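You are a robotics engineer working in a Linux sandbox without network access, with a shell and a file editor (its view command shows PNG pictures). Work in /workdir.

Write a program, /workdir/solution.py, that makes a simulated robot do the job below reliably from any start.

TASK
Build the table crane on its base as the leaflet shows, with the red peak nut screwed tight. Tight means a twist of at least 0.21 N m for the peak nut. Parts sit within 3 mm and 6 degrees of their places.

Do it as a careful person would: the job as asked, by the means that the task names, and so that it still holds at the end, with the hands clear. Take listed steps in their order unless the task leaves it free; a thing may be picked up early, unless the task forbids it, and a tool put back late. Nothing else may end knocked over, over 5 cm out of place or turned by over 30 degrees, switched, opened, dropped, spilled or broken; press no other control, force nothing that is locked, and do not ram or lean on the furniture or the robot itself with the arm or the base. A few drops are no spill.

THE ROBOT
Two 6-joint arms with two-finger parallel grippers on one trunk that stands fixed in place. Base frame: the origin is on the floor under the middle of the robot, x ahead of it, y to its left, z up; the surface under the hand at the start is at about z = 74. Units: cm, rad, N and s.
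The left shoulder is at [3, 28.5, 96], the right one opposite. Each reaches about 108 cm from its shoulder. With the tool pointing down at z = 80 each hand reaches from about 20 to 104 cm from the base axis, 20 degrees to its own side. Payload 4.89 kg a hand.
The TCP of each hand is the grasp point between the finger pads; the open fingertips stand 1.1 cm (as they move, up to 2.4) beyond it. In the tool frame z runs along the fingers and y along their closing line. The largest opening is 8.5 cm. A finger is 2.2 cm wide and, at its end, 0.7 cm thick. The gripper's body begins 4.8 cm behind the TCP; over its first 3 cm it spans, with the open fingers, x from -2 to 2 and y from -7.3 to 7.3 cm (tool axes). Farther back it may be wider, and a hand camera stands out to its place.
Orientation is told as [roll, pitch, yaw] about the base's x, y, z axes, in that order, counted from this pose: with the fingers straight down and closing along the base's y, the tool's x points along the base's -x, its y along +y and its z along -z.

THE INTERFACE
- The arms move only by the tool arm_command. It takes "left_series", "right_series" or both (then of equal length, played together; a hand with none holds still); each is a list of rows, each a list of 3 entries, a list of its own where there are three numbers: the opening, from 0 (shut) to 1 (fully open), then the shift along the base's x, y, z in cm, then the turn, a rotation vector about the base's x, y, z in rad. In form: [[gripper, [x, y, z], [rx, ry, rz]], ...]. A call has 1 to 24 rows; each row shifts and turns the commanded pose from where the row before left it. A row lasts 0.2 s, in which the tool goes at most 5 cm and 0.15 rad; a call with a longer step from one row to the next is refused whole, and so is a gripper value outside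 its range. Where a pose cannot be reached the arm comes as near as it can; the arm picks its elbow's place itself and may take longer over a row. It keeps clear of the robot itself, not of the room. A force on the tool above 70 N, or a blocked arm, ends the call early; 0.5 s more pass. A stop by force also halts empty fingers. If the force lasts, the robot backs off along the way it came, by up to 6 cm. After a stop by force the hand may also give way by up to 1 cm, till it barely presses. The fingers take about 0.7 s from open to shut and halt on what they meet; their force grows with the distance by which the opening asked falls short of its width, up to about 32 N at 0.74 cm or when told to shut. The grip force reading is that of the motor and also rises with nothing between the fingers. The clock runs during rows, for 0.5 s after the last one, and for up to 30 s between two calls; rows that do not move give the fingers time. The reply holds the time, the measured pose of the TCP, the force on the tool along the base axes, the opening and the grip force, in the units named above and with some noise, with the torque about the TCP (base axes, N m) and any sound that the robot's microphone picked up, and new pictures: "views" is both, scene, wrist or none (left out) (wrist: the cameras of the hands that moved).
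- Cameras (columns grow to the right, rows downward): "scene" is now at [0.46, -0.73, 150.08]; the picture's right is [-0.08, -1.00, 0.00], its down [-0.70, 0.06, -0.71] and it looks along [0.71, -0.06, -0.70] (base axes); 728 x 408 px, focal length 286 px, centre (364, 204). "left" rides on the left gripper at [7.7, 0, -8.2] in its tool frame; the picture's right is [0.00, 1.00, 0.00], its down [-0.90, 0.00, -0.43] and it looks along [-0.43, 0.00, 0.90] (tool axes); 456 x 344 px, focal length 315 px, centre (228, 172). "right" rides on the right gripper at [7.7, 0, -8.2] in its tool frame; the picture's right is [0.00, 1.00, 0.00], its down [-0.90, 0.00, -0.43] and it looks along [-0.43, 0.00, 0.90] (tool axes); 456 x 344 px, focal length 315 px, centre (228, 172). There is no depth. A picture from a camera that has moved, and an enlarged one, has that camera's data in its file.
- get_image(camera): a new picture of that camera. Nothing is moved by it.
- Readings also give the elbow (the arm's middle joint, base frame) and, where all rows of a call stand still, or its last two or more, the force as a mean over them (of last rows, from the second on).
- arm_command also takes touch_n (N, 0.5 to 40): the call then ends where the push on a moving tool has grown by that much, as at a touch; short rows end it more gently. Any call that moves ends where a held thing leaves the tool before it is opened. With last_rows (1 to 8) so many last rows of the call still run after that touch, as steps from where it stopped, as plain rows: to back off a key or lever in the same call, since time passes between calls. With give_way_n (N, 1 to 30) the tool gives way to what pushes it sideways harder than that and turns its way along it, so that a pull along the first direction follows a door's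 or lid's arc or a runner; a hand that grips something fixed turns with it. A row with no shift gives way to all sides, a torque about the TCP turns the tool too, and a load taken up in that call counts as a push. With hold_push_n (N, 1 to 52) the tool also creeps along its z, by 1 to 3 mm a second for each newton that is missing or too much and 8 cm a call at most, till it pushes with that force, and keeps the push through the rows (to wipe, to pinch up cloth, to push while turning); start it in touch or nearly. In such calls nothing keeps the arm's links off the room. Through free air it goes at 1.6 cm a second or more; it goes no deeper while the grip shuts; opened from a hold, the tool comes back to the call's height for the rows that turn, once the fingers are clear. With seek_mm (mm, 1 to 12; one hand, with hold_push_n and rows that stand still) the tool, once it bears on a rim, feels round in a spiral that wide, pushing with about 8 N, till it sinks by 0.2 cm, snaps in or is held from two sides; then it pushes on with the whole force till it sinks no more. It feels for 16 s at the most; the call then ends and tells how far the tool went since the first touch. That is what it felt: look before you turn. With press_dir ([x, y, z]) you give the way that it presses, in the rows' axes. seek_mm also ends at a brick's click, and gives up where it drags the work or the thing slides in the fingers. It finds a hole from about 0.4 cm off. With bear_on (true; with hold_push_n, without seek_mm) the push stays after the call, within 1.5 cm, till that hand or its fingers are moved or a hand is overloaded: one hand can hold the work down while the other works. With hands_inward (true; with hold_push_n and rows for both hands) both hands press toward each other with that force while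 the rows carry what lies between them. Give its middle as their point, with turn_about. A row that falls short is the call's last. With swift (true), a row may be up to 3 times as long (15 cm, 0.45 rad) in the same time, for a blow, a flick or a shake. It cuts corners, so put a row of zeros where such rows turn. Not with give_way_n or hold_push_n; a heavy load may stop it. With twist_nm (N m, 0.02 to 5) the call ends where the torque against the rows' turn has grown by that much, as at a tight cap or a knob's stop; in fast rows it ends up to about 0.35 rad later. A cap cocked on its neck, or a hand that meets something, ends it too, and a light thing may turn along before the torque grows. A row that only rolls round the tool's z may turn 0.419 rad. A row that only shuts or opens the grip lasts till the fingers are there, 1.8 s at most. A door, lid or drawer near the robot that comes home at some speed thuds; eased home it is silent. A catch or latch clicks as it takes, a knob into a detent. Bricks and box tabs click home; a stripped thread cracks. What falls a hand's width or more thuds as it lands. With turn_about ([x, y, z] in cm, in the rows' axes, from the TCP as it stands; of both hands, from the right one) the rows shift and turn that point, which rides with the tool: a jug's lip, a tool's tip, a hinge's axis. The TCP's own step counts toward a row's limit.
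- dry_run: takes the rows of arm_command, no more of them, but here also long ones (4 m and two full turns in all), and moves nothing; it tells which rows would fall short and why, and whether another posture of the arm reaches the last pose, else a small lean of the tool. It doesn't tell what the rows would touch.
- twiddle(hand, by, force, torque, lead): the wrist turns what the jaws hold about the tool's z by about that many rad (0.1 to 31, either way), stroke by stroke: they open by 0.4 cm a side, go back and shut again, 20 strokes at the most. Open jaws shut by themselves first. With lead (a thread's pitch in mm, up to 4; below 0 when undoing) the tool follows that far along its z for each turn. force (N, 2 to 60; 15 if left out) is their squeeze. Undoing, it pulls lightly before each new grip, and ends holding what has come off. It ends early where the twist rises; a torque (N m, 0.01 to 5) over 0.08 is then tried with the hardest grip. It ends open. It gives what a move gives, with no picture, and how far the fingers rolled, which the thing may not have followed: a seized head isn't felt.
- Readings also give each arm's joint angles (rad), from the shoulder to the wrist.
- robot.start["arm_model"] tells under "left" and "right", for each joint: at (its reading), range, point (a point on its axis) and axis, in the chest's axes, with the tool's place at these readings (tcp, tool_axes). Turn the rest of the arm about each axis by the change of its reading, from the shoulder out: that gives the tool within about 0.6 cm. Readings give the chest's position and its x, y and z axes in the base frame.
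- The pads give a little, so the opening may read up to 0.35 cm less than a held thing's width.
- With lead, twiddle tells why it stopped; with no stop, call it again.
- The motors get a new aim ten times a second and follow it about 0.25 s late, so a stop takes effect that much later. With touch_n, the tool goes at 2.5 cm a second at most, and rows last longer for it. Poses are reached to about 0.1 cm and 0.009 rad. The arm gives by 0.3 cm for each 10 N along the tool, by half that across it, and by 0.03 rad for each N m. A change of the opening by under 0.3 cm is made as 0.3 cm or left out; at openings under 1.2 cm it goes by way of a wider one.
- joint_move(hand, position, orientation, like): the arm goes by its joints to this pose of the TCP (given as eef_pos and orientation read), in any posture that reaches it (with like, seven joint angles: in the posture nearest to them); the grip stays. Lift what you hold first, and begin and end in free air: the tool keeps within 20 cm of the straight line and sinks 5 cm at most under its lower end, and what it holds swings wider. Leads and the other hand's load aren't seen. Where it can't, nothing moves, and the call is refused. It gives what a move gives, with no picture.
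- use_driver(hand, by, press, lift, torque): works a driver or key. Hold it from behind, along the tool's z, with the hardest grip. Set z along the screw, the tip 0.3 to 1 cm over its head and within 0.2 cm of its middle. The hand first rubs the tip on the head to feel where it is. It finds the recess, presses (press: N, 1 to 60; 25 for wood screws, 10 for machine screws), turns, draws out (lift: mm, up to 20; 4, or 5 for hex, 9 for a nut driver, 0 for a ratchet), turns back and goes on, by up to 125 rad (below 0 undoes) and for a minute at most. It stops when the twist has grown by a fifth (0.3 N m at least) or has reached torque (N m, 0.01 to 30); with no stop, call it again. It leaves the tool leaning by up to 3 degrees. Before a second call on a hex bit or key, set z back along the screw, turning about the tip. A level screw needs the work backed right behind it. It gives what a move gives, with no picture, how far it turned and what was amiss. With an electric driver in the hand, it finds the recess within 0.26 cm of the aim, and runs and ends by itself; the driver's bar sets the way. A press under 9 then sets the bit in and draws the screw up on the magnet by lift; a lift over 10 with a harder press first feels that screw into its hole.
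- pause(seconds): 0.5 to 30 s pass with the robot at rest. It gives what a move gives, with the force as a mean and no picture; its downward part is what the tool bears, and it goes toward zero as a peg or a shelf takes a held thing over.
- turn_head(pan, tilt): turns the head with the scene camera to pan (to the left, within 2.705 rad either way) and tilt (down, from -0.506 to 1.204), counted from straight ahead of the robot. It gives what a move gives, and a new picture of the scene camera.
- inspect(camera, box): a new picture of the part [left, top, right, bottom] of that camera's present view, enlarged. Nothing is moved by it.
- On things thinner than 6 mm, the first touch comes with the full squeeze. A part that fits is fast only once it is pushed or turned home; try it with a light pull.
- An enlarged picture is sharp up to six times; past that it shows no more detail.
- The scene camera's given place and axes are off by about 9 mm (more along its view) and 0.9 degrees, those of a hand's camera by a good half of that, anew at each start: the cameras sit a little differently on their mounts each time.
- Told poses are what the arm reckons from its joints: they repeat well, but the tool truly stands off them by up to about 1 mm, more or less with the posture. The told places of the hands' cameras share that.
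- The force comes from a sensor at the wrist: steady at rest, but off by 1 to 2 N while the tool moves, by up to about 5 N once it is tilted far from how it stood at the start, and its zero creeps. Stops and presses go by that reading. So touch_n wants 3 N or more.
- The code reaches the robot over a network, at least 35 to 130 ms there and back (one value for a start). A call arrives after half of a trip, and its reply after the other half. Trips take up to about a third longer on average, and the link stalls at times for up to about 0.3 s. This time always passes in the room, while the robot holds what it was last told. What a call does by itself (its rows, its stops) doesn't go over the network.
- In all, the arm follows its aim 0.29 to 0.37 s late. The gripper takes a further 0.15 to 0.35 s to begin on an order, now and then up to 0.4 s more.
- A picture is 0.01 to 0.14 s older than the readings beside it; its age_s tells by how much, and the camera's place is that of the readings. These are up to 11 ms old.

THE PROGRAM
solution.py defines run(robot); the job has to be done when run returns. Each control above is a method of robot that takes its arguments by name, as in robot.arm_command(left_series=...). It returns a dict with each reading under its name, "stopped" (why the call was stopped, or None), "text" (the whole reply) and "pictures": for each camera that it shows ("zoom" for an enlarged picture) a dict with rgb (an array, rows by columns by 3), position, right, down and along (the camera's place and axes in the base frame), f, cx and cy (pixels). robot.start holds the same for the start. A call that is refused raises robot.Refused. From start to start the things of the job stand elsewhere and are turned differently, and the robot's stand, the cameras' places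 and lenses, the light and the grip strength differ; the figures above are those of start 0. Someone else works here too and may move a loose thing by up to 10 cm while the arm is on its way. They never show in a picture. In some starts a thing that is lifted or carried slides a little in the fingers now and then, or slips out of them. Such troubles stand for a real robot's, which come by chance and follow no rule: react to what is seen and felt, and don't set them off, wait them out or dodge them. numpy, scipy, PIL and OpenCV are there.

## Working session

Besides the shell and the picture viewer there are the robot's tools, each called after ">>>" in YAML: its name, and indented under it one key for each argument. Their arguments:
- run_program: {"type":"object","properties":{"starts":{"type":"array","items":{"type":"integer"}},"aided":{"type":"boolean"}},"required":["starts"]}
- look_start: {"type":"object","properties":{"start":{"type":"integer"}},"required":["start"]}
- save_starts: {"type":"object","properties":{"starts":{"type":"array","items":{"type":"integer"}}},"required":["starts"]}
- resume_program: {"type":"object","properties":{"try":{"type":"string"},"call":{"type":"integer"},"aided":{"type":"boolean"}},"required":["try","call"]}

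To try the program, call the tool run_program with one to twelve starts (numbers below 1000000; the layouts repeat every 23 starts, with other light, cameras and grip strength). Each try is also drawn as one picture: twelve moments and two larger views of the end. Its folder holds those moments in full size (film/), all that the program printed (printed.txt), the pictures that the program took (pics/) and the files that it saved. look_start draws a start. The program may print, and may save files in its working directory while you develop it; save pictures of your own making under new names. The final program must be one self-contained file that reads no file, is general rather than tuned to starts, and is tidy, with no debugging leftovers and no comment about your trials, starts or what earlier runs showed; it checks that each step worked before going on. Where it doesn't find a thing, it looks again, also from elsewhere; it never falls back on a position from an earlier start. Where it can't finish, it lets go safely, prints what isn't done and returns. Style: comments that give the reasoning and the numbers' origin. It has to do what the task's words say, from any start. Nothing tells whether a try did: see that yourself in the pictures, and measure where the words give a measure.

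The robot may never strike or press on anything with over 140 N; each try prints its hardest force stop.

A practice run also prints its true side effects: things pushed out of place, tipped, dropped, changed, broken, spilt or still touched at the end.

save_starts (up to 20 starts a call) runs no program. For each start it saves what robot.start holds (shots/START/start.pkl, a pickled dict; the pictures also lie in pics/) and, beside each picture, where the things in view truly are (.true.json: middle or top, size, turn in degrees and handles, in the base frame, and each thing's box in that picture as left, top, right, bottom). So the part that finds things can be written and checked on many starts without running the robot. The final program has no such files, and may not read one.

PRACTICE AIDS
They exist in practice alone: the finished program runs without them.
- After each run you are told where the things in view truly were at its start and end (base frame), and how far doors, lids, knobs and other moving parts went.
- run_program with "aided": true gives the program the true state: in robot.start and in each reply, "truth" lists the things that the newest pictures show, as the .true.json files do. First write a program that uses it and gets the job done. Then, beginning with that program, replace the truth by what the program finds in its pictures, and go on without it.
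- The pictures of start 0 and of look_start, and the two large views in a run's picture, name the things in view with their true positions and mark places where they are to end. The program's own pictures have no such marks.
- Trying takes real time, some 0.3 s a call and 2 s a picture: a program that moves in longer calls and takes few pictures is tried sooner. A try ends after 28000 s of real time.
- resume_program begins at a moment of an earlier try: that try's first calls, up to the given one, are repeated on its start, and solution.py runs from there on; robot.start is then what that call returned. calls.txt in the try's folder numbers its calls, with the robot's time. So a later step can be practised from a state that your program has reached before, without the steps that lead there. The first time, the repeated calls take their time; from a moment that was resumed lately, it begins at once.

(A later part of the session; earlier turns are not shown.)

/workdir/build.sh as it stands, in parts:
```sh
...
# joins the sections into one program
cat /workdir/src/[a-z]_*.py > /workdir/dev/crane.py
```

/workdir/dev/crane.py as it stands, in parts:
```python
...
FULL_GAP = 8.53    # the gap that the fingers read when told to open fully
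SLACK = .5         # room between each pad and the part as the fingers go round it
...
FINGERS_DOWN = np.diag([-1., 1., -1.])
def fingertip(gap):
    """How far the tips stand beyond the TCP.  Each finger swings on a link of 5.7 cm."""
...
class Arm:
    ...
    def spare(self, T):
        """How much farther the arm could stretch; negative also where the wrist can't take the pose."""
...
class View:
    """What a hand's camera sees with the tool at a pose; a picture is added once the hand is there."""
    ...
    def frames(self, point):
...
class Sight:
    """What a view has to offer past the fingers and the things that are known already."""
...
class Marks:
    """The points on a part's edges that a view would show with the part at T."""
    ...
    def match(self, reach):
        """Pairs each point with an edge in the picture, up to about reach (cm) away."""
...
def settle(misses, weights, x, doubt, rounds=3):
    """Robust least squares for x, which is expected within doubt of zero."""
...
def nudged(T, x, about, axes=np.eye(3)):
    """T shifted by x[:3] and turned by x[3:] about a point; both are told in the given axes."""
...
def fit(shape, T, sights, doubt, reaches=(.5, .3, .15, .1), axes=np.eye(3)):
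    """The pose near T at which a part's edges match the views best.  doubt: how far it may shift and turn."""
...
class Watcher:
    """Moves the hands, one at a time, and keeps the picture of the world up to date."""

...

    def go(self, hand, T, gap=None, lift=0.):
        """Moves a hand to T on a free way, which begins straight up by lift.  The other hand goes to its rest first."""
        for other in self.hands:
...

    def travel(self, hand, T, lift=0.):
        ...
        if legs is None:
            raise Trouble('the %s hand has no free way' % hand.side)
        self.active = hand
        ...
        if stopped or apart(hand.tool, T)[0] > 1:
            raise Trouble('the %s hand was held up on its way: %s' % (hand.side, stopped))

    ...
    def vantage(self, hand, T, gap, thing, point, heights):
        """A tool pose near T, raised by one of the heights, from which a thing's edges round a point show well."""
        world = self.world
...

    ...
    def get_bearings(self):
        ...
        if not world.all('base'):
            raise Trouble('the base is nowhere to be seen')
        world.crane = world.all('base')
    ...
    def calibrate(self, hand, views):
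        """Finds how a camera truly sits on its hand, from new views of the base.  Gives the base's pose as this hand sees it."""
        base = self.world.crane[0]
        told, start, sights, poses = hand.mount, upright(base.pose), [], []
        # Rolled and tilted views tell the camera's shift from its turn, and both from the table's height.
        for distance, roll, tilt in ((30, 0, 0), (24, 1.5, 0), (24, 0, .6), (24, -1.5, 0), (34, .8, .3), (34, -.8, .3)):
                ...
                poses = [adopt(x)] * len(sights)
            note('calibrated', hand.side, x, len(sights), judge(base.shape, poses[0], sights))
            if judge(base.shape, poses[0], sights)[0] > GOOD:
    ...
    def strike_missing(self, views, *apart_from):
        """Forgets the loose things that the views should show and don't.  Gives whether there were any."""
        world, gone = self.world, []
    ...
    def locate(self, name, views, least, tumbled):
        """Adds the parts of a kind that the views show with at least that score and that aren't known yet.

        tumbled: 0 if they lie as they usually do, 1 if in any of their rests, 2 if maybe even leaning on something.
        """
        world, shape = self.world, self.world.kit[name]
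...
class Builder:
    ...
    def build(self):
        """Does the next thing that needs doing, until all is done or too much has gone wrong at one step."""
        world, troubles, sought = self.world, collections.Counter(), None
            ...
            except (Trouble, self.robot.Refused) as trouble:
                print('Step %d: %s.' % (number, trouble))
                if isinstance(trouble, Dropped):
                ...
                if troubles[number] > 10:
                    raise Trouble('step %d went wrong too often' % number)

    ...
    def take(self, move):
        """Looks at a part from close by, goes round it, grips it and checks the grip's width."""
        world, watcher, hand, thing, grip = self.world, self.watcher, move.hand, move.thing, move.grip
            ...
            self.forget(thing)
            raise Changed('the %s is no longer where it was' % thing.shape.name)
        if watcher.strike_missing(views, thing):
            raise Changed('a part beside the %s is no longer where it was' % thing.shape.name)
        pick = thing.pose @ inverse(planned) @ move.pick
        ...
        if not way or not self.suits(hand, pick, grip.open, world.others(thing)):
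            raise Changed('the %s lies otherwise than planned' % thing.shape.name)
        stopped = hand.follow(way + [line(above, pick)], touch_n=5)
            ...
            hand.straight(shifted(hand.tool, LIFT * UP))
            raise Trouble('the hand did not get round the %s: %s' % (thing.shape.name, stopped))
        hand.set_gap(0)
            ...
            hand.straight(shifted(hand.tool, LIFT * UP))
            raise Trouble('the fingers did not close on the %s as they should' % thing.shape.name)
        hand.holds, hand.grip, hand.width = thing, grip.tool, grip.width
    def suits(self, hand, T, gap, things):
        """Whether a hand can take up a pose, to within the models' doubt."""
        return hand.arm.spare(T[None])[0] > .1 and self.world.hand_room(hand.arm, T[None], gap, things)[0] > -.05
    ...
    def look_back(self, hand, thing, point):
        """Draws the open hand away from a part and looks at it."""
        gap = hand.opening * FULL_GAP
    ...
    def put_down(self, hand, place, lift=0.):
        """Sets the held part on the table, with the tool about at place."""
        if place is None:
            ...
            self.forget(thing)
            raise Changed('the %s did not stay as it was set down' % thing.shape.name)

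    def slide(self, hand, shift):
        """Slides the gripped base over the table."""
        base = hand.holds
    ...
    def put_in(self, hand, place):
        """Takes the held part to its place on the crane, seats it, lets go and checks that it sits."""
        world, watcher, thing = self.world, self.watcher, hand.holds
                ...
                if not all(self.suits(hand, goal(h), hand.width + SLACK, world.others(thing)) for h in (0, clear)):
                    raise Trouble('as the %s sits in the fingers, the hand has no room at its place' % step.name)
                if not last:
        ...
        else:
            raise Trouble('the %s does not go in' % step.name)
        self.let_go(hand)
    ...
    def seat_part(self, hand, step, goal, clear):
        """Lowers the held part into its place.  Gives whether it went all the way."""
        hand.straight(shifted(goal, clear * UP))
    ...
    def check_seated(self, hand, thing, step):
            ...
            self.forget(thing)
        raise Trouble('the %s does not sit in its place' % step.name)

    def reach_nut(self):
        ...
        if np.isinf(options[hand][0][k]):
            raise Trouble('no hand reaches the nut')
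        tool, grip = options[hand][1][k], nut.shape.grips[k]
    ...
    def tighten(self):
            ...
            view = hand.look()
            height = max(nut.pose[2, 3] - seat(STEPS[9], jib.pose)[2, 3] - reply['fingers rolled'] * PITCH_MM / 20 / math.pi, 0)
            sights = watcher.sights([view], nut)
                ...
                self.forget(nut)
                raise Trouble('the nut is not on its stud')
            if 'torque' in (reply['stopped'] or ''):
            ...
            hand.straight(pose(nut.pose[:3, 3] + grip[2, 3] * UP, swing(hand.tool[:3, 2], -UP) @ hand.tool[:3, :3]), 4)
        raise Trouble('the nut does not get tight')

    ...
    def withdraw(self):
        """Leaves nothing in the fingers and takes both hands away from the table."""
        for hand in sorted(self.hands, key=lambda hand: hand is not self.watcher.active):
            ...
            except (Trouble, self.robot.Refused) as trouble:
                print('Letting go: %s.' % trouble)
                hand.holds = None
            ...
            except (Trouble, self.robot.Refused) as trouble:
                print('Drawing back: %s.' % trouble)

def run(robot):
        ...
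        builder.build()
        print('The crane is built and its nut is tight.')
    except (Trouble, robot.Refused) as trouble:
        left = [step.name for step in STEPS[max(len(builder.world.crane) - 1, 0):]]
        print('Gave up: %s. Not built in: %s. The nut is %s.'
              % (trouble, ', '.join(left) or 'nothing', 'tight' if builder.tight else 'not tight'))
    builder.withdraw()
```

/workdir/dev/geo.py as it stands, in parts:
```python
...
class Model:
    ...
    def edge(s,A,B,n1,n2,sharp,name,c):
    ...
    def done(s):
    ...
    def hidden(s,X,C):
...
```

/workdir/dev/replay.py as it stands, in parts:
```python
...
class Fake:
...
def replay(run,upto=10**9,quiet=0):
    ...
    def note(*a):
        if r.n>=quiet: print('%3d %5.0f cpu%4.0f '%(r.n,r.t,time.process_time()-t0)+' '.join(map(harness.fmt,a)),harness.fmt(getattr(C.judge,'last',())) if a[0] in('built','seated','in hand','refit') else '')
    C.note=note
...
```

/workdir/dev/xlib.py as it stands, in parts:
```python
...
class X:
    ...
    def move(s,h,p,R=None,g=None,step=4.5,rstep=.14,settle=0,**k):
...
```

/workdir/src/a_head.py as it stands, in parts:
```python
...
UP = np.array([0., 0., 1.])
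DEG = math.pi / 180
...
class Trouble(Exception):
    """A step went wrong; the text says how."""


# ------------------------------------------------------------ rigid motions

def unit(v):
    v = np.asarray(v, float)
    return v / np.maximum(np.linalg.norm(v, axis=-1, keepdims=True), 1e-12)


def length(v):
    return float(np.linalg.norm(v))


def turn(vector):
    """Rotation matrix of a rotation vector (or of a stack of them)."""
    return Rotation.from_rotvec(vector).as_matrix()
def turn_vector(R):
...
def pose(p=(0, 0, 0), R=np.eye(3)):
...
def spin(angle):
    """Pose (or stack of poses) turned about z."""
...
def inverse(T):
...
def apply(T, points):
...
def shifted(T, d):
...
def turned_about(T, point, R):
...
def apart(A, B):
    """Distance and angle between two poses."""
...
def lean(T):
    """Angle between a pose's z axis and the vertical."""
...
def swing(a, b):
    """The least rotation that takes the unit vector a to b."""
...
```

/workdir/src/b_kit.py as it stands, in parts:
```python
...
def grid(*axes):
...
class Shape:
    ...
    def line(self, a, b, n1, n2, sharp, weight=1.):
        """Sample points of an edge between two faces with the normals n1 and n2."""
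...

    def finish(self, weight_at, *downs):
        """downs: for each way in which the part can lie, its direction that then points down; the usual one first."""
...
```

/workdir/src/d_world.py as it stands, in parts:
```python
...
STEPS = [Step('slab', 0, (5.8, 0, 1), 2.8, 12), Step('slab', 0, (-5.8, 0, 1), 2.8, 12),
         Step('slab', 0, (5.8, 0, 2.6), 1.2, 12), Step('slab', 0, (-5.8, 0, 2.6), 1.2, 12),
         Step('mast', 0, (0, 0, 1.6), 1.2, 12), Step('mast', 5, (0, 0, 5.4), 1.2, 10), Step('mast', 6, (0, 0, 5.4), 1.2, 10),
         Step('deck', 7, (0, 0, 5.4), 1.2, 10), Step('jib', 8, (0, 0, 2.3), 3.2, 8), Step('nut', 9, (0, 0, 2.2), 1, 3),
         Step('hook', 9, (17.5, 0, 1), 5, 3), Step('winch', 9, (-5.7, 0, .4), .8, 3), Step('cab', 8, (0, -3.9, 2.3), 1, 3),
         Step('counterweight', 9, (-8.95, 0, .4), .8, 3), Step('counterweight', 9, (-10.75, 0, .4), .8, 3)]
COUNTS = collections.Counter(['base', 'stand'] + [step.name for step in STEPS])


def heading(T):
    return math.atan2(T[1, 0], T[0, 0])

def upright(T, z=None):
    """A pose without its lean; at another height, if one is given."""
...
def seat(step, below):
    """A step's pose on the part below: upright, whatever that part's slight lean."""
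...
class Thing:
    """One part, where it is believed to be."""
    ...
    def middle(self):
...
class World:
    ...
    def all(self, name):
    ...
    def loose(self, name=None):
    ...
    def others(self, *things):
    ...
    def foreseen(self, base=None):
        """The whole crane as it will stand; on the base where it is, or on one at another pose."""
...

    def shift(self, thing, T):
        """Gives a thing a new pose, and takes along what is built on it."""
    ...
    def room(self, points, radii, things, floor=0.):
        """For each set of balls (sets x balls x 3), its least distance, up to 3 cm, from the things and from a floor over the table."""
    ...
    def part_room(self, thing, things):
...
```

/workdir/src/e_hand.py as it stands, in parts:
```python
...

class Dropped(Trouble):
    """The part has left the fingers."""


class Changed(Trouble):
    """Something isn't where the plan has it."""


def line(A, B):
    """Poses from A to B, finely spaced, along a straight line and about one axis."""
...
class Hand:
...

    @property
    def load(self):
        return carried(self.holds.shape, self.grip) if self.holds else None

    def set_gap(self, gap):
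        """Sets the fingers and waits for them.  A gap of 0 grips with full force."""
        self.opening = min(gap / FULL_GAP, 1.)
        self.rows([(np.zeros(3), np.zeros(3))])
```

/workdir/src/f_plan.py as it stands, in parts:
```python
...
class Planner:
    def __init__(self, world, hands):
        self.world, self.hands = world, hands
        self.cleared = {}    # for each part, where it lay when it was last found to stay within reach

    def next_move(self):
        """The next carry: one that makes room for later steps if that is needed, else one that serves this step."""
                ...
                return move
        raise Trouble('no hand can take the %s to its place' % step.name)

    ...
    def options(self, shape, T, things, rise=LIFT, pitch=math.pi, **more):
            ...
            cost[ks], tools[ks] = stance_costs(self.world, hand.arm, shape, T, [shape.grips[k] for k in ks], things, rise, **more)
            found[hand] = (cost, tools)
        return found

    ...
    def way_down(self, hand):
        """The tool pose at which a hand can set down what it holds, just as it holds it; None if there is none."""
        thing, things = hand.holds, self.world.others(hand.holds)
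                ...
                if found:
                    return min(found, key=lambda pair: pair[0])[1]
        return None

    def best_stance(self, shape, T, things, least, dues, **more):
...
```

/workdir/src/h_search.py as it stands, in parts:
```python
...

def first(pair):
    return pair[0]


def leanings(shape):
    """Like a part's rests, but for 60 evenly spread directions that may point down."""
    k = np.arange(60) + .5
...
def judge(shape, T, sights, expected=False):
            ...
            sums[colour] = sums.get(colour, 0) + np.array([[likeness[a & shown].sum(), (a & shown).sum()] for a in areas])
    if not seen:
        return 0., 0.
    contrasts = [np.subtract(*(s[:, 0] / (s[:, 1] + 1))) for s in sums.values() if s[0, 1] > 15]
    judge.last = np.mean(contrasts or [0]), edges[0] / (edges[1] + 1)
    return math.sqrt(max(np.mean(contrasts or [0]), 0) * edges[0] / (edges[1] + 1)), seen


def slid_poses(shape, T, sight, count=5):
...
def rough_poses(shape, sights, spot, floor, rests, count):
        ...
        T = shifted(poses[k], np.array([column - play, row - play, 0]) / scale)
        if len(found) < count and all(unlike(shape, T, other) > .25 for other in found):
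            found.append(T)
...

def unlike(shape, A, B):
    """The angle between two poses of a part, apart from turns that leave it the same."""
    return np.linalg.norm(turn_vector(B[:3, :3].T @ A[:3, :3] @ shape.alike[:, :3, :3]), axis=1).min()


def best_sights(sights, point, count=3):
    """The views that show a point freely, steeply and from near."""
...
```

```bash
cd /workdir && python - <<'EOF'
def sub(p,*pairs):
    p='/workdir/src/'+p; s=open(p).read()
    for a,b in pairs:
        assert s.count(a)==1,(p,a,s.count(a)); s=s.replace(a,b)
    open(p,'w').write(s)
open('/workdir/dev/ed.py','w').write('''def sub(p,*pairs):
    p='/workdir/src/'+p; s=open(p).read()
    for a,b in pairs:
        assert s.count(a)==1,(p,a,s.count(a)); s=s.replace(a,b)
    open(p,'w').write(s)
def between(p,a,b,new):
    p='/workdir/src/'+p; s=open(p).read()
    i=s.index(a); j=s.index(b,i) if b else len(s)
    open(p,'w').write(s[:i]+new+s[j:])
''')
sub('a_head.py',('''    """A step went wrong; the text says how."""
''','''    """A step went wrong; the text says how."""
    weight = 1    # how much of the patience with one step it uses up


class Dropped(Trouble):
    """The part has left the fingers."""


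class Changed(Trouble):
    """Something isn't where the plan has it."""


class Stuck(Trouble):
    """Trying again is unlikely to help."""
    weight = 4
'''))
sub('e_hand.py',('''class Dropped(Trouble):
    """The part has left the fingers."""


class Changed(Trouble):
    """Something isn't where the plan has it."""


''',''))
sub('h_search.py',('''    if not seen:
        return 0., 0.
    contrasts = [np.subtract(*(s[:, 0] / (s[:, 1] + 1))) for s in sums.values() if s[0, 1] > 15]
    judge.last = np.mean(contrasts or [0]), edges[0] / (edges[1] + 1)
    return math.sqrt(max(np.mean(contrasts or [0]), 0) * edges[0] / (edges[1] + 1)), seen
''','''    contrasts = [np.subtract(*(s[:, 0] / (s[:, 1] + 1))) for s in sums.values() if s[0, 1] > 15]
    if not contrasts:
        return 0., 0.
    return math.sqrt(max(np.mean(contrasts), 0) * edges[0] / (edges[1] + 1)), seen
'''),('''def unlike(shape, A, B):
    """The angle between two poses of a part, apart from turns that leave it the same."""
    return np.linalg.norm(turn_vector(B[:3, :3].T @ A[:3, :3] @ shape.alike[:, :3, :3]), axis=1).min()


''',''),("all(unlike(shape, T, other) > .25 for other in found)","all(apart(shape.likest(T, other), other)[1] > .25 for other in found)"))
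sub('b_kit.py',('''    def finish(self''','''    def likest(self, T, other):
        """Of the poses that are alike to T, the one that is turned most like another."""
        poses = T @ self.alike
        return poses[(poses[:, :3, :3] * other[:3, :3]).sum((1, 2)).argmax()]

    def finish(self'''))
sub('d_world.py',("['base', 'stand'] + [step.name for step in STEPS])\n","""['base', 'stand'] + [step.name for step in STEPS])
JIB, NUT = 9, 10    # their numbers in the crane
SEATED = .35        # under half of the shallowest fit's depth
THREAD = .75        # the nut meets its thread this far above its seat
"""),('''    def shift(self, thing, T):''','''    @property
    def step(self):
        """The step that comes next; None once all are done."""
        return STEPS[len(self.crane) - 1] if 0 < len(self.crane) <= len(STEPS) else None

    @property
    def place(self):
        return seat(self.step, self.crane[self.step.on].pose)

    def adopt(self, thing):
        """Counts a part as built in, if it sits in the next step's place.  Gives whether it does."""
        name, place = thing.shape.name, self.place
        T = thing.shape.likest(thing.pose, place)
        aside, height = length(T[:2, 3] - place[:2, 3]), T[2, 3] - place[2, 3]
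        askew = lean(T) if thing.shape.round else apart(T, place)[1]
        if name != self.step.name or askew > 5 * DEG or aside > SEATED or not -SEATED < height < SEATED + THREAD * (name == 'nut'):
            return False
        # The jib hangs a little askew until the nut is tight; the other parts sit level.
        thing.pose = T if name == 'jib' else upright(T, None if name == 'nut' else place[2, 3])
        thing.resting = True
        self.crane.append(thing)
        return True

    def shift(self, thing, T):'''))
sub('f_plan.py',("""found to stay within reach
""","""found to stay within reach
        self.failed = []     # tool poses at which something went wrong
"""),("raise Trouble('no hand can take the %s to its place' % step.name)","raise Stuck(('no hand can take the %s to its place' if picks else 'the %s is nowhere to be seen') % step.name)"),
("""            found[hand] = (cost, tools)
""","""            for tool in self.failed:
                cost += (np.abs(tools - tool)[:, :3] < [.3, .3, .3, 1.5]).all((1, 2))
            found[hand] = (cost, tools)
"""),('''just as it holds it; None if there is none."""''','''just as it holds it."""'''),
("""                    return min(found, key=lambda pair: pair[0])[1]
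        return None
""","""                    return min(found, key=first)[1]
        # It fits none of its rests, so it is lowered under an upright hand and left to topple.
        for spot in self.free_spots(thing, things):
            tool = hand.arm.tools(spot[None], -UP[None], np.zeros(1))[0]
            reach = max(apply(inverse(hand.grip), shape.corners)[:, 2].max(), fingertip(hand.width) + .3)
            if self.world.hand_room(hand.arm, shifted(tool, (reach + LIFT) * UP)[None], grip.open, things, hand.load)[0] > 1:
                return shifted(tool, reach * UP)
        raise Stuck('there is no place to set the %s down' % shape.name)
"""))
sub('h_search.py',('''def first(pair):
    return pair[0]


''',''))
sub('a_head.py',('''# ------------------------------------------------------------ rigid motions
''','''def first(pair):
    return pair[0]


# ------------------------------------------------------------ rigid motions
'''))
EOF
cat > src/i_watch.py <<'EOF'
# ------------------------------------------------------- moving and watching

# Tool poses for a survey by the left hand, as (x, y, z, inward tilt); the right hand's are their mirror images.
# From 33 cm up each picture covers 55 x 40 cm of the table, and together they cover all that the hands reach.
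SURVEY = [(64, 36, 34, 12 * DEG), (80, 36, 32, 0), (76, 6, 32, 0), (64, 6, 34, 12 * DEG)]


class Watcher:
    """Moves the hands, one at a time, and keeps the picture of the world up to date."""

    def __init__(self, world, hands):
        self.world, self.hands = world, hands
        self.active = hands[0]

    def go(self, hand, T, gap=None, lift=0.):
        """Moves a hand to T on a free way, which begins straight up by lift.  The other hand goes to its rest first."""
        for other in self.hands:
            if other is not hand and apart(other.tool, other.rest)[0] > 3:
                self.travel(other, other.rest)
        # The fingers open on the way, if they have room for that from its start.
        if gap and self.world.hand_room(hand.arm, hand.tool[None], gap, self.world.things)[0] > .5:
            hand.opening = gap / FULL_GAP
        self.travel(hand, T, lift)
        if gap and hand.opening != gap / FULL_GAP:
            hand.set_gap(gap)

    def travel(self, hand, T, lift=0.):
        world, things, load = self.world, self.world.others(hand.holds), hand.load
        # A part that is taken off a pin or out of a hole has to come up all the way first.
        while hand.holds and 0 < lift < 6 and world.room(apply(shifted(hand.tool, lift * UP), load[:, :3])[None], load[:, 3], things)[0] < 0:
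            lift += 1
        start = shifted(hand.tool, lift * UP)
        legs = find_way(world, hand.arm, start, T, max(hand.gap, hand.opening * FULL_GAP), things, load)
        if legs is None:
            raise Trouble('the %s hand has no free way' % hand.side)
        self.active = hand
        stopped = hand.follow([line(hand.tool, start)] * (lift > 0) + legs)
        if stopped or apart(hand.tool, T)[0] > 1:
            raise Trouble('the %s hand was held up on its way: %s' % (hand.side, stopped))

    def look_at(self, hand, point, distance, *stances):
        """Views of a point from a distance.  Each stance is a wrist roll and an outward tilt; the hand comes as near to it as it can."""
        world, arm, views = self.world, hand.arm, []
        leans = [(0, 0)] + list(itertools.product(np.array([15, 30, 45]) * DEG, np.arange(8) * 45 * DEG))
        leans = [(math.sin(t) * math.cos(a), math.sin(t) * math.sin(a), -math.cos(t)) for t, a in leans]
        z, rolls = np.repeat(leans, 13, 0), np.tile(np.linspace(-2.7, 2.7, 13), len(leans))
        tools = arm.tools(point - 10 * z, z, rolls)
        # A little above the picture's middle the fingers hide nothing.
        tools[:, :3, 3] = point - tools[:, :3, :3] @ apply(hand.mount, distance * unit([[0, -.08, 1]]))[0]
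        tools = tools[(arm.spare(tools) > 1) & (tools[:, 2, 3] > world.table + LOOSE_HEIGHT + 4)]
        tools = tools[world.hand_room(arm, tools, FULL_GAP, world.things) > 2] if len(tools) else tools
        for roll, tilt in stances if len(tools) else ():
            wanted = math.sin(tilt) * unit((point - arm.root) * [1, 1, 0]) - math.cos(tilt) * UP
            wanted = arm.tools(point[None], wanted[None], np.array([roll]))[0]
            self.go(hand, min(tools, key=lambda T: apart(T, wanted)[1]), FULL_GAP)
            views.append(hand.look())
        return views

    def survey(self, hand, yaw=0.):
        """Views of a hand's half of the table."""
        views = []
        for x, y, z, tilt in SURVEY:
            at = [x, y if hand.side == 'left' else -y, self.world.table + z]
            T = pose(at, turn([0, tilt, 0]) @ turn(yaw * UP) @ FINGERS_DOWN)
            if self.world.hand_room(hand.arm, T[None], FULL_GAP, self.world.things)[0] > 2:
                self.go(hand, T, FULL_GAP)
                views.append(hand.look())
        return views

    def vantage(self, hand, T, gap, thing, point, heights):
        """A tool pose near T, raised by one of the heights, from which a thing's edges round a point show well."""
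        world = self.world
        shifts = grid((-6, -3, 0, 3, 6), (-6, -3, 0, 3, 6), heights)
        shifts = shifts[np.argsort(np.linalg.norm(shifts - heights[0] * UP, axis=1), kind='stable')]
        tools = shifted(T, shifts)
        tools = tools[hand.arm.spare(tools) > LEAST_SPARE]
        if len(tools):
            tools = tools[world.hand_room(hand.arm, tools, gap, world.others(hand.holds), hand.load) > .8]
        best, most = shifted(T, min(heights[0], LIFT) * UP), -1
        for rank, tool in enumerate(tools[:25]):
            held = [Thing(hand.holds.shape, tool @ inverse(hand.grip))] if hand.holds else []
            marks = Marks(Sight(View(hand, tool, gap), world.others(thing, hand.holds) + held), thing.shape, thing.pose)
            # Edges count by their length and nearness to the point, and have to run both ways in the picture.
            weights = marks.lengths / (1 + (np.linalg.norm(apply(thing.pose, marks.points) - point, axis=1) / 5) ** 4)
            merit = min(np.linalg.eigvalsh(marks.normals.T * weights @ marks.normals)[0] / 90, 1) - .015 * rank
            if merit > most:
                best, most = tool, merit
            if most > .985 - .015 * rank:
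                break
        return best

    def sights(self, views, *apart_from):
        return [Sight(view, self.world.others(*apart_from)) for view in views]

    def nearer_first(self, point):
        """The hands in the order in which they are asked to look at a point.  Changing hands takes time."""
        return sorted(self.hands, key=lambda hand: length(hand.arm.root - point) - 25 * (hand is self.active))

    def get_bearings(self, yaw):
        """Surveys the table with the hands turned by yaw, calibrates the cameras on the base and finds the parts."""
        world = self.world
        world.things = []
        views = [view for hand in self.hands for view in self.survey(hand, yaw)]
        self.place_leaflet(views)
        for view in views[::-1]:
            self.locate('base', [view], GOOD + .1, 0)
        if not world.all('base'):
            raise Trouble('the base is nowhere to be seen')
        base = world.all('base')[0]
        seen_at = {hand: self.calibrate(hand, base, views) for hand in self.hands[::-1]}
        one, other = seen_at.values()
        if apart(one, other)[0] > .7:
            raise Changed('the hands see the base at different places')
        # Each arm's told poses are off by about 1 mm; the mean of the two is taken as true.
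        base.pose = pose((one + other)[:3, 3] / 2, one[:3, :3])
        world.table = base.pose[2, 3]
        for hand in self.hands:
            hand.offset = base.pose[:3, 3] - seen_at[hand][:3, 3]
            hand.tool = shifted(hand.tool, hand.offset)
        for view in views:
            view.tool = shifted(view.tool, view.hand.offset)
        # Only the stripe tells the front from the back, and a single view may have had it hidden.
        sights = self.sights(views, base)
        base.pose = max((base.pose, base.pose @ spin(math.pi)), key=lambda T: judge(base.shape, T, sights)[0])
        world.crane = [base]
        self.place_leaflet(views)
        for name in self.missing() + ['stand']:
            self.locate(name, views, GOOD + .1, 0)
        # Parts are set down at least 8 cm from the table's edge.
        inner = cv2.erode(table_top(self.sights(views), world.table).view(np.uint8), np.ones((33, 33), np.uint8))
        world.spots = CELLS[::4, ::4][(inner[::4, ::4] > 0) & (np.abs(CELLS[::4, ::4] - [70, 0]) < [21, 45]).all(2)]

    def place_leaflet(self, views):
        world = self.world
        T = find_leaflet([Sight(view, []) for view in views], world.table)
        if T is not None:
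            world.things = world.others(*world.all('leaflet')) + [Thing(world.kit['leaflet'], T)]

    def calibrate(self, hand, base, views):
        """Finds how a camera truly sits on its hand, from new views of the base.  Gives the base's pose as this hand sees it."""
        told, start, sights, poses = hand.mount, upright(base.pose), [], []
        near = np.linalg.norm(CELLS - base.middle[:2], axis=2) < 9
        # Rolled and tilted views tell the camera's shift from its turn, and both from the table's height.
        for distance, *stance in ((30, 0, 0), (24, 1.5, 0), (24, 0, .6), (24, -1.5, 0), (34, .8, .3), (34, -.8, .3)):
            for view in self.look_at(hand, base.middle, distance, stance) if len(sights) < 4 else ():
                views.append(view)
                sight = Sight(view, [])
                score, T = max(search(base.shape, [sight], start[2, 3], near, base.shape.rests), key=first, default=(0, None))
                if score > GOOD:
                    T = min(T, T @ spin(math.pi), key=lambda T: apart(T, start)[1])
                    sights.append(sight)
                    poses.append(fit(base.shape, T, [sight], [1, 1, 1, .02, .02, .1]))

        def adopt(y):
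            hand.mount = told @ pose(y[:3], turn(y[3:6]))
            return nudged(start, np.r_[y[6:9], 0, 0, y[9]], start[:3, 3])

        def misses(y):
            T = adopt(y)
            return np.concatenate([m.misses(T) for m in marks])

        if len(sights) >= 3:
            # The mount is told to within about 0.5 cm and 0.5 degrees.
            x, doubt = np.zeros(10), np.array([.7, .7, .7, .015, .015, .015, 2, 2, 1, .1])
            # First each view's edges are matched by its own fit, then by the one that all share.
            for blurs in ((20, 4, 1), (.6,), (.6,), (.6,)):
                marks = [Marks(sight, base.shape, T).match(.12) for sight, T in zip(sights, poses)]
                for blur in blurs:
                    for m in marks:
                        m.blur = blur
                    x = settle(misses, np.concatenate([m.weights for m in marks]) * blur ** 2, x, doubt)
                poses = [adopt(x)] * len(sights)
            scores = [max(judge(base.shape, T, [sight])[0] for T in (poses[0], poses[0] @ spin(math.pi))) for sight in sights]
            note('calibrated', hand.side, x, scores)
            if sum(score > GOOD + .1 for score in scores) >= 3:
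                return poses[0]
        hand.mount = told
        raise Trouble("the %s hand's views of the base do not agree" % hand.side)

    def refit(self, thing, views):
        """Brings a loose thing's pose up to date.  Gives whether the views show it there, or None if they don't show enough."""
        sights = self.sights(views, thing)
        if judge(thing.shape, thing.pose, sights)[1] < .3:
            return None
        on_table = thing.resting and apply(thing.pose, thing.shape.corners)[:, 2].min() < self.world.table + .5
        for reaches, least in (((.3, .15, .1), GOOD), ((1, .7, .5, .3, .15, .1), GOOD + .1)):
            T = fit(thing.shape, thing.pose, sights, RESTING if thing.resting else LEANING / 8, reaches)
            score = judge(thing.shape, T, sights, not on_table)[0]
            note('refit', thing.shape.name, score, apart(T, thing.pose))
            if score > least:
                self.world.shift(thing, T)
                return True
        return False

    def check_built(self, part, sights):
        """Brings the pose of a part of the crane up to date.  Gives whether the views show it there, or None if they leave it open."""
        world, name = self.world, part.shape.name
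        level = world.foreseen(pose(world.table * UP))[world.crane.index(part)].pose[2, 3]
        # A seated part's height is known, and only the jib may hang a little askew.
        start = part.pose if name in ('jib', 'nut') else upright(part.pose, level)
        tilt = {'base': .002, 'jib': .02}.get(name, .006)
        doubt = [.5, .5, .1 if name == 'nut' else .03, tilt, tilt, .1]
        poses = [fit(part.shape, start, sights, doubt, (.3, .15, .1))]
        if judge(part.shape, poses[0], sights, True)[0] < GOOD + .2:
            poses.append(fit(part.shape, start, sights, doubt, (1, .6, .3, .15, .1)))
        (score, seen), T = max(((judge(part.shape, T, sights, True), T) for T in poses), key=first)
        change = inverse(part.pose) @ T
        note('built', name, score, seen, change[:3, 3], turn_vector(change[:3, :3]) / DEG)
        if score > GOOD and seen > .2:
            world.shift(part, T)
            return True
        return False if score < ABSENT and seen > .4 else None

    def audit(self):
        """Looks at the crane from two sides.  A part that isn't in its place, and all after it, no longer count as built."""
        world, base = self.world, self.world.crane[0]
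        point = np.r_[base.middle[:2], max(part.middle[2] for part in world.crane[:JIB + 1])]
        views = self.look_at(self.nearer_first(point)[0], point, 30, (.5, .25), (-.5, .25))
        if not self.check_built(base, self.sights(views, base)):
            self.find_base()
        # The lower slabs are hidden under the upper ones.
        for number, part in enumerate(world.crane):
            if number > 2 * (len(world.crane) > 3) and self.check_built(part, self.sights(views, part)) is False:
                world.crane, world.things = world.crane[:number], world.others(part)
                raise Changed('the %s is no longer in its place' % part.shape.name)

    def find_base(self):
        """Looks for the base round where it was; it stands loose, so it may have been moved with all that is on it."""
        world, base = self.world, self.world.crane[0]
        views = self.look_at(self.nearer_first(base.middle)[0], base.middle, 42, (0, 0), (1.3, 0), (-1.3, 0))
        if self.check_built(base, self.sights(views, base)):
            return
        start, near = base.pose, np.linalg.norm(CELLS - base.middle[:2], axis=2) < 18
        found = []
        for _, T in search(base.shape, self.sights(views, *world.crane), world.table, near, base.shape.rests):
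            for P in (T, T @ spin(math.pi)):
                world.shift(base, upright(P, world.table))
                found.append((judge(base.shape, base.pose, self.sights(views, base), True)[0], base.pose))
        score, T = max(found, key=first, default=(0, None))
        world.shift(base, T if score > GOOD else start)
        if not self.check_built(base, self.sights(views, base)):
            raise Stuck('the base is nowhere to be seen')

    def strike_missing(self, views, *apart_from):
        """Forgets the loose things that the views should show and don't.  Gives whether there were any."""
        world, gone = self.world, []
        for thing in world.loose():
            if thing not in apart_from and any(view.frames(thing.middle) for view in views):
                score, seen = judge(thing.shape, thing.pose, self.sights(views, thing))
                if seen > .7 and score < GOOD and not self.refit(thing, views):
                    note('gone', thing.shape.name, thing.middle, score, seen)
                    gone.append(thing)
        world.things = world.others(*gone)
        return bool(gone)

    def missing(self):
        return [name for name in self.world.kit if name != 'stand' and len(self.world.all(name)) < COUNTS[name]]

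    def floors(self):
        """Heights on the crane at which a fallen part may have come to rest, each with its cells."""
        for part in self.world.crane[:JIB + 1]:
            if part.shape.name != 'mast' or part is self.world.crane[-1]:
                top = max(part.shape.prisms, key=lambda prism: prism[3] * prism[4])
                local = apply(inverse(part.pose), at_height(CELLS, 0))[..., :2] - top[:2]
                yield part.pose[2, 3] + top[2] + top[5], (np.abs(local) < top[3:5] + 1).all(2)

    def candidates(self, shape, sights, tumbled):
        """Scores and poses for a missing part, the likeliest places first."""
        world = self.world
        area = table_top(sights, world.table)
        for leaflet in world.all('leaflet'):
            area &= np.abs(apply(inverse(leaflet.pose), at_height(CELLS, world.table)) - [20, 0, 0])[..., :2].max(2) > 20
        rests = [shape.rests[:1], shape.rests, leanings(shape)][tumbled]
        for floor, cells in [(world.table, area)] + (list(self.floors()) if tumbled else []):
            for score, T in search(shape, sights, floor, cells, rests, LEANING if tumbled > 1 else RESTING):
                # Holes and sockets aren't modelled, so a part may seem to reach into the crane.
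                thing = Thing(shape, T)
                if world.part_room(thing, world.others(*world.crane)) > -.45 and world.part_room(thing, world.crane) > -.45 - .4 * tumbled:
                    yield score, T, tumbled < 2
        # It may also have fallen into its place, or part of the way.
        if tumbled and world.step and world.step.name == shape.name:
            for height in np.arange(0, world.step.depth, .7):
                T = fit(shape, shifted(world.place, height * UP), sights, LEANING / 3)
                score, seen = judge(shape, T, sights, True)
                yield score * min(seen, 1) - .1 * (shape.name == 'slab'), T, False

    def locate(self, name, views, least, tumbled):
        """Adds the parts of a kind that the views show with at least that score and that aren't known yet.

        tumbled: 0 if they lie as they usually do, 1 if in any of their rests, 2 if maybe even leaning on something.
        """
        world, shape = self.world, self.world.kit[name]
        while len(world.all(name)) < COUNTS[name]:
            best = (least, None, None)
            for found in self.candidates(shape, self.sights(views), tumbled):
                best = max(best, found, key=first)
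                if best[0] > max(least, .78):
                    break
            if best[1] is None:
                break
            world.things.append(Thing(shape, *best[1:]))
            note('found', name, best[0], world.things[-1].middle, lean(best[1]) / DEG, tumbled)

    def look_round(self, point):
        """Looks what has changed round a point; while parts are missing, from more sides and all over the table."""
        world, views, hands = self.world, [], self.nearer_first(point)
        under = np.r_[point[:2], world.table + 1]

        def rounds():
            place = world.place[:3, 3] if world.step else world.crane[JIB].middle
            over_place = point[2] > place[2] > world.table + 5 and length(point - place) < 12
            yield (self.look_at(hands[0], place, 24, (.8, .2), (-.8, .2)) if over_place else []) \
                + self.look_at(hands[0], under, 36, (0, 0), (1.6, 0))
            yield self.look_at(hands[0], under, 28, (-1.6, 0), (0, .6))
            for hand in hands:
                yield self.survey(hand)
            for hand in hands[::-1]:
                yield self.look_at(hand, world.crane[0].middle, 30, (-1.6, 0), (1.6, 0), (2.7, 0)) + self.look_at(hand, place, 24, (0, .3))

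        for more in rounds():
            views += more
            self.strike_missing(views)
            for tumbled, least in ((0, .75), (1, .7), (2, .65)):
                for name in self.missing():
                    self.locate(name, views, least, tumbled)
            if not self.missing():
                return
        for tumbled, name in itertools.product((1, 2), self.missing()):
            self.locate(name, views, GOOD, tumbled)


EOF
cat > src/j_build.py <<'EOF'
# ----------------------------------------------------------------- building

GENTLE = 30        # slows a straight move to 0.8 cm a second, so that a touch stops it within 0.2 cm
PITCH_MM = 1.25    # of the nut's thread, from how far it sinks in a turn
TORQUE = .27       # the task asks for 0.21 N m; the reading is off by up to 0.03
PATIENCE = 12      # how much may go wrong at one step


class Builder:
    def __init__(self, robot):
        self.robot = robot
        self.hands = [Hand(robot, side) for side in ('left', 'right')]
        self.world = World(74.)
        self.watcher = Watcher(self.world, self.hands)
        self.planner = Planner(self.world, self.hands)
        self.tight = False
        self.aim = np.eye(4)    # the tool pose at which a hand was last to take or seat a part
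        self.unsure_at = None   # a point round which the table needs a new look
        self.crane_unsure = False

    def build(self):
        """Does the next thing that needs doing, until all is done or too much has gone wrong at one step."""
        world, troubles = self.world, collections.Counter()
        while True:
            number = len(world.crane)
            try:
                if not number:
                    self.watcher.get_bearings(.4 * math.sin(2 * troubles[0]))
                    self.unsure_at = world.crane[0].middle if self.watcher.missing() else None
                elif self.work():
                    return
            except (Trouble, self.robot.Refused) as trouble:
                print('Step %d: %s.' % (number, trouble))
                troubles[number] += getattr(trouble, 'weight', 1)
                if troubles[number] >= PATIENCE:
                    raise Stuck('step %d went wrong too often' % number)
                self.take_stock(trouble)

    def take_stock(self, trouble):
        """Notes what a trouble means for the steps that follow."""
        hand = self.watcher.active
        if isinstance(trouble, Dropped):
            self.forget(hand.holds)
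            hand.holds = None
        elif not isinstance(trouble, Changed):
            self.planner.failed.append(self.aim)
        if self.unsure_at is None:
            self.unsure_at = self.aim[:3, 3] if apart(self.aim, hand.tool)[0] < 15 else hand.tool[:3, 3]

    def forget(self, thing):
        self.unsure_at = thing.middle
        self.world.things = self.world.others(thing)

    def work(self):
        """Does one piece of work.  Gives whether the crane is finished."""
        world, watcher = self.world, self.watcher
        self.tight = self.tight and len(world.crane) > NUT
        if watcher.active.holds:
            self.put_down(watcher.active, self.planner.way_down(watcher.active), LIFT)
        elif self.crane_unsure:
            self.crane_unsure = False
            watcher.audit()
        elif self.unsure_at is not None:
            point, self.unsure_at = self.unsure_at, None
            watcher.look_round(point)
        elif len(world.crane) > NUT and not self.tight:
            self.tighten()
            self.square_up()
        elif not world.step:
            self.square_up()
            return True
        elif not any(world.adopt(thing) for thing in world.loose()):
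            self.carry(self.planner.next_move())
        return False

    def carry(self, move):
        note('move', move.hand.side, move.thing.shape.name, move.final, move.cost, move.grip.pitch / DEG, tilts(move.pick) / DEG)
        self.take(move)
        if move.thing is self.world.crane[0]:
            self.slide(move.hand, move.place[:3, 3] - move.pick[:3, 3])
        elif move.final:
            self.put_in(move.hand, move.place)
        else:
            self.put_down(move.hand, move.place, LIFT)

    def take(self, move):
        """Looks at a part from close by, goes round it, grips it and checks the grip's width."""
        world, watcher, hand, thing, grip = self.world, self.watcher, move.hand, move.thing, move.grip
        name, planned, self.aim = thing.shape.name, thing.pose, move.pick
        watcher.go(hand, watcher.vantage(hand, move.pick, grip.open, thing, apply(move.pick, [[0, 0, 1]])[0], (6, 9)), grip.open)
        views = [hand.look()]
        if watcher.refit(thing, views) is False:
            if thing in world.crane:
                self.crane_unsure = True
            else:
                self.forget(thing)
            raise Changed('the %s is no longer where it was' % name)
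        if watcher.strike_missing(views, thing):
            raise Changed('a part beside the %s is no longer where it was' % name)
        pick = thing.pose @ inverse(planned) @ move.pick
        if not self.suits(hand, pick, grip.open, world.others(thing)):
            raise Trouble('the %s lies otherwise than planned' % name)
        self.go_round(hand, pick, name)
        hand.set_gap(0)
        note('gap', hand.gap, grip.width)
        # The pads give by up to 0.35 cm.
        if not -.5 < hand.gap - grip.width < .3:
            hand.set_gap(max(grip.open, hand.gap + 2 * SLACK))
            hand.straight(shifted(hand.tool, LIFT * UP))
            raise Trouble('the fingers did not close on the %s as they should' % name)
        hand.holds, hand.grip, hand.width = thing, grip.tool, grip.width

    def go_round(self, hand, tool, name):
        """Lowers the open fingers round a part, ready to stop at a touch."""
        above = shifted(tool, LIFT * UP)
        way = find_way(self.world, hand.arm, hand.tool, above, hand.gap, self.world.things)
        # Feeling for a touch makes the hand slow, so a long way is gone without.
        if not way or len(way) > 1:
            self.watcher.go(hand, above)
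            way = []
        stopped = hand.follow(way + [line(above if way else hand.tool, tool)], touch_n=5)
        note('at pick', stopped, hand.tool[:3, 3] - tool[:3, 3])
        if apart(hand.tool, tool)[0] > .3:
            hand.straight(shifted(hand.tool, LIFT * UP))
            raise Trouble('the hand did not get round the %s: %s' % (name, stopped))

    def suits(self, hand, T, gap, things):
        """Whether a hand can take up a pose, to within the models' doubt."""
        return hand.arm.spare(T[None])[0] > .1 and self.world.hand_room(hand.arm, T[None], gap, things)[0] > -.05

    def let_go(self, hand):
        hand.holds = None
        hand.set_gap(hand.width + 2 * SLACK)

    def look_back(self, hand, thing):
        """Draws the open hand away from a part and looks at it."""
        gap = hand.opening * FULL_GAP
        self.watcher.go(hand, self.watcher.vantage(hand, hand.tool, gap, thing, thing.middle, (6, 9)), lift=LIFT)
        return hand.look()

    def check_grip(self, hand, view):
        """Measures how the part sits in the fingers, where it may have slid or turned.  Gives whether that was clear."""
        thing = hand.holds
        score, T = find_in_hand(thing.shape, thing.pose, view)
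        change = inverse(hand.tool) @ T @ hand.grip
        note('in hand', thing.shape.name, score, change[:3, 3], turn_vector(change[:3, :3]) / DEG, hand.gap)
        if score > GOOD:
            thing.pose, hand.grip = T, inverse(T) @ hand.tool
        return score > GOOD

    def put_down(self, hand, place, lift):
        """Sets the held part on the table, with the tool about at place."""
        world, watcher, thing = self.world, self.watcher, hand.holds
        goal, self.aim = place @ inverse(hand.grip), place
        watcher.go(hand, shifted(place, LIFT * UP), lift=lift)
        view = hand.look()
        if watcher.strike_missing([view], thing):
            self.unsure_at = place[:3, 3]
        self.check_grip(hand, view)
        # A part that has turned in the fingers is levelled again, as far as the hand has room.
        if self.suits(hand, goal @ hand.grip, hand.width + 2 * SLACK, world.others(thing)):
            place = goal @ hand.grip
            if sum(apart(hand.tool, shifted(place, LIFT * UP))) > .3:
                hand.straight(shifted(place, LIFT * UP))
        stopped = hand.straight(shifted(place, -.6 * UP), GENTLE / 1.5, touch_n=3)
        note('down', stopped, hand.tool[:3, 3] - place[:3, 3])
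        if apply(thing.pose, thing.shape.corners)[:, 2].min() > world.table + .8:
            hand.straight(shifted(hand.tool, LIFT * UP))
            world.spots = world.spots[np.linalg.norm(world.spots - thing.middle[:2], axis=1) > 8]
            raise Changed('something is in the way where the %s was to be set down' % thing.shape.name)
        self.let_go(hand)
        thing.pose, thing.resting = goal, True
        if watcher.refit(thing, [self.look_back(hand, thing)]) is False:
            self.forget(thing)
            raise Changed('the %s did not stay as it was set down' % thing.shape.name)

    def slide(self, hand, shift):
        """Slides the gripped base over the table."""
        base = hand.holds
        try:
            hand.straight(shifted(hand.tool, shift), 8)
        except Dropped:
            print('The base has slipped out of the fingers.')
        self.let_go(hand)
        base.pose = upright(base.pose, self.world.table)
        self.crane_unsure = not self.watcher.check_built(base, self.watcher.sights([self.look_back(hand, base)], base))

    def put_in(self, hand, place):
        """Takes the held part to its place on the crane, seats it, lets go and checks that it sits."""
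        world, watcher, thing, step = self.world, self.watcher, hand.holds, self.world.step
        below, clear, lift, self.aim = world.crane[step.on], step.depth + .7, LIFT, place
        # Of the part's poses that are alike, the one that will match its seat is kept.
        hand.grip = inverse(world.place) @ place
        thing.pose = hand.tool @ inverse(hand.grip)

        def goal(height=0.):
            return shifted(world.place @ hand.grip, height * UP)

        # The chamfers take up about 0.15 cm; after two misses the hand feels round by that much.
        for aside in np.array([(0, 0, 0), (0, 0, 0), (1, 0, 0), (-1, 0, 0), (0, 1, 0), (0, -1, 0)]) * .14:
            above = watcher.vantage(hand, goal(clear - LIFT), hand.gap, below, world.place[:3, 3], (LIFT + 1, LIFT + 4))
            watcher.go(hand, above, lift=lift)
            sights, lift = [], 0
            for last in (False, True):
                view = hand.look()
                if not self.check_grip(hand, view):
                    raise Trouble('it is not clear how the %s sits in the fingers' % step.name)
                sights += watcher.sights([view], below)
                seen = watcher.check_built(below, sights)
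                if seen is False or last and seen is None and below is world.crane[0]:
                    self.crane_unsure = True
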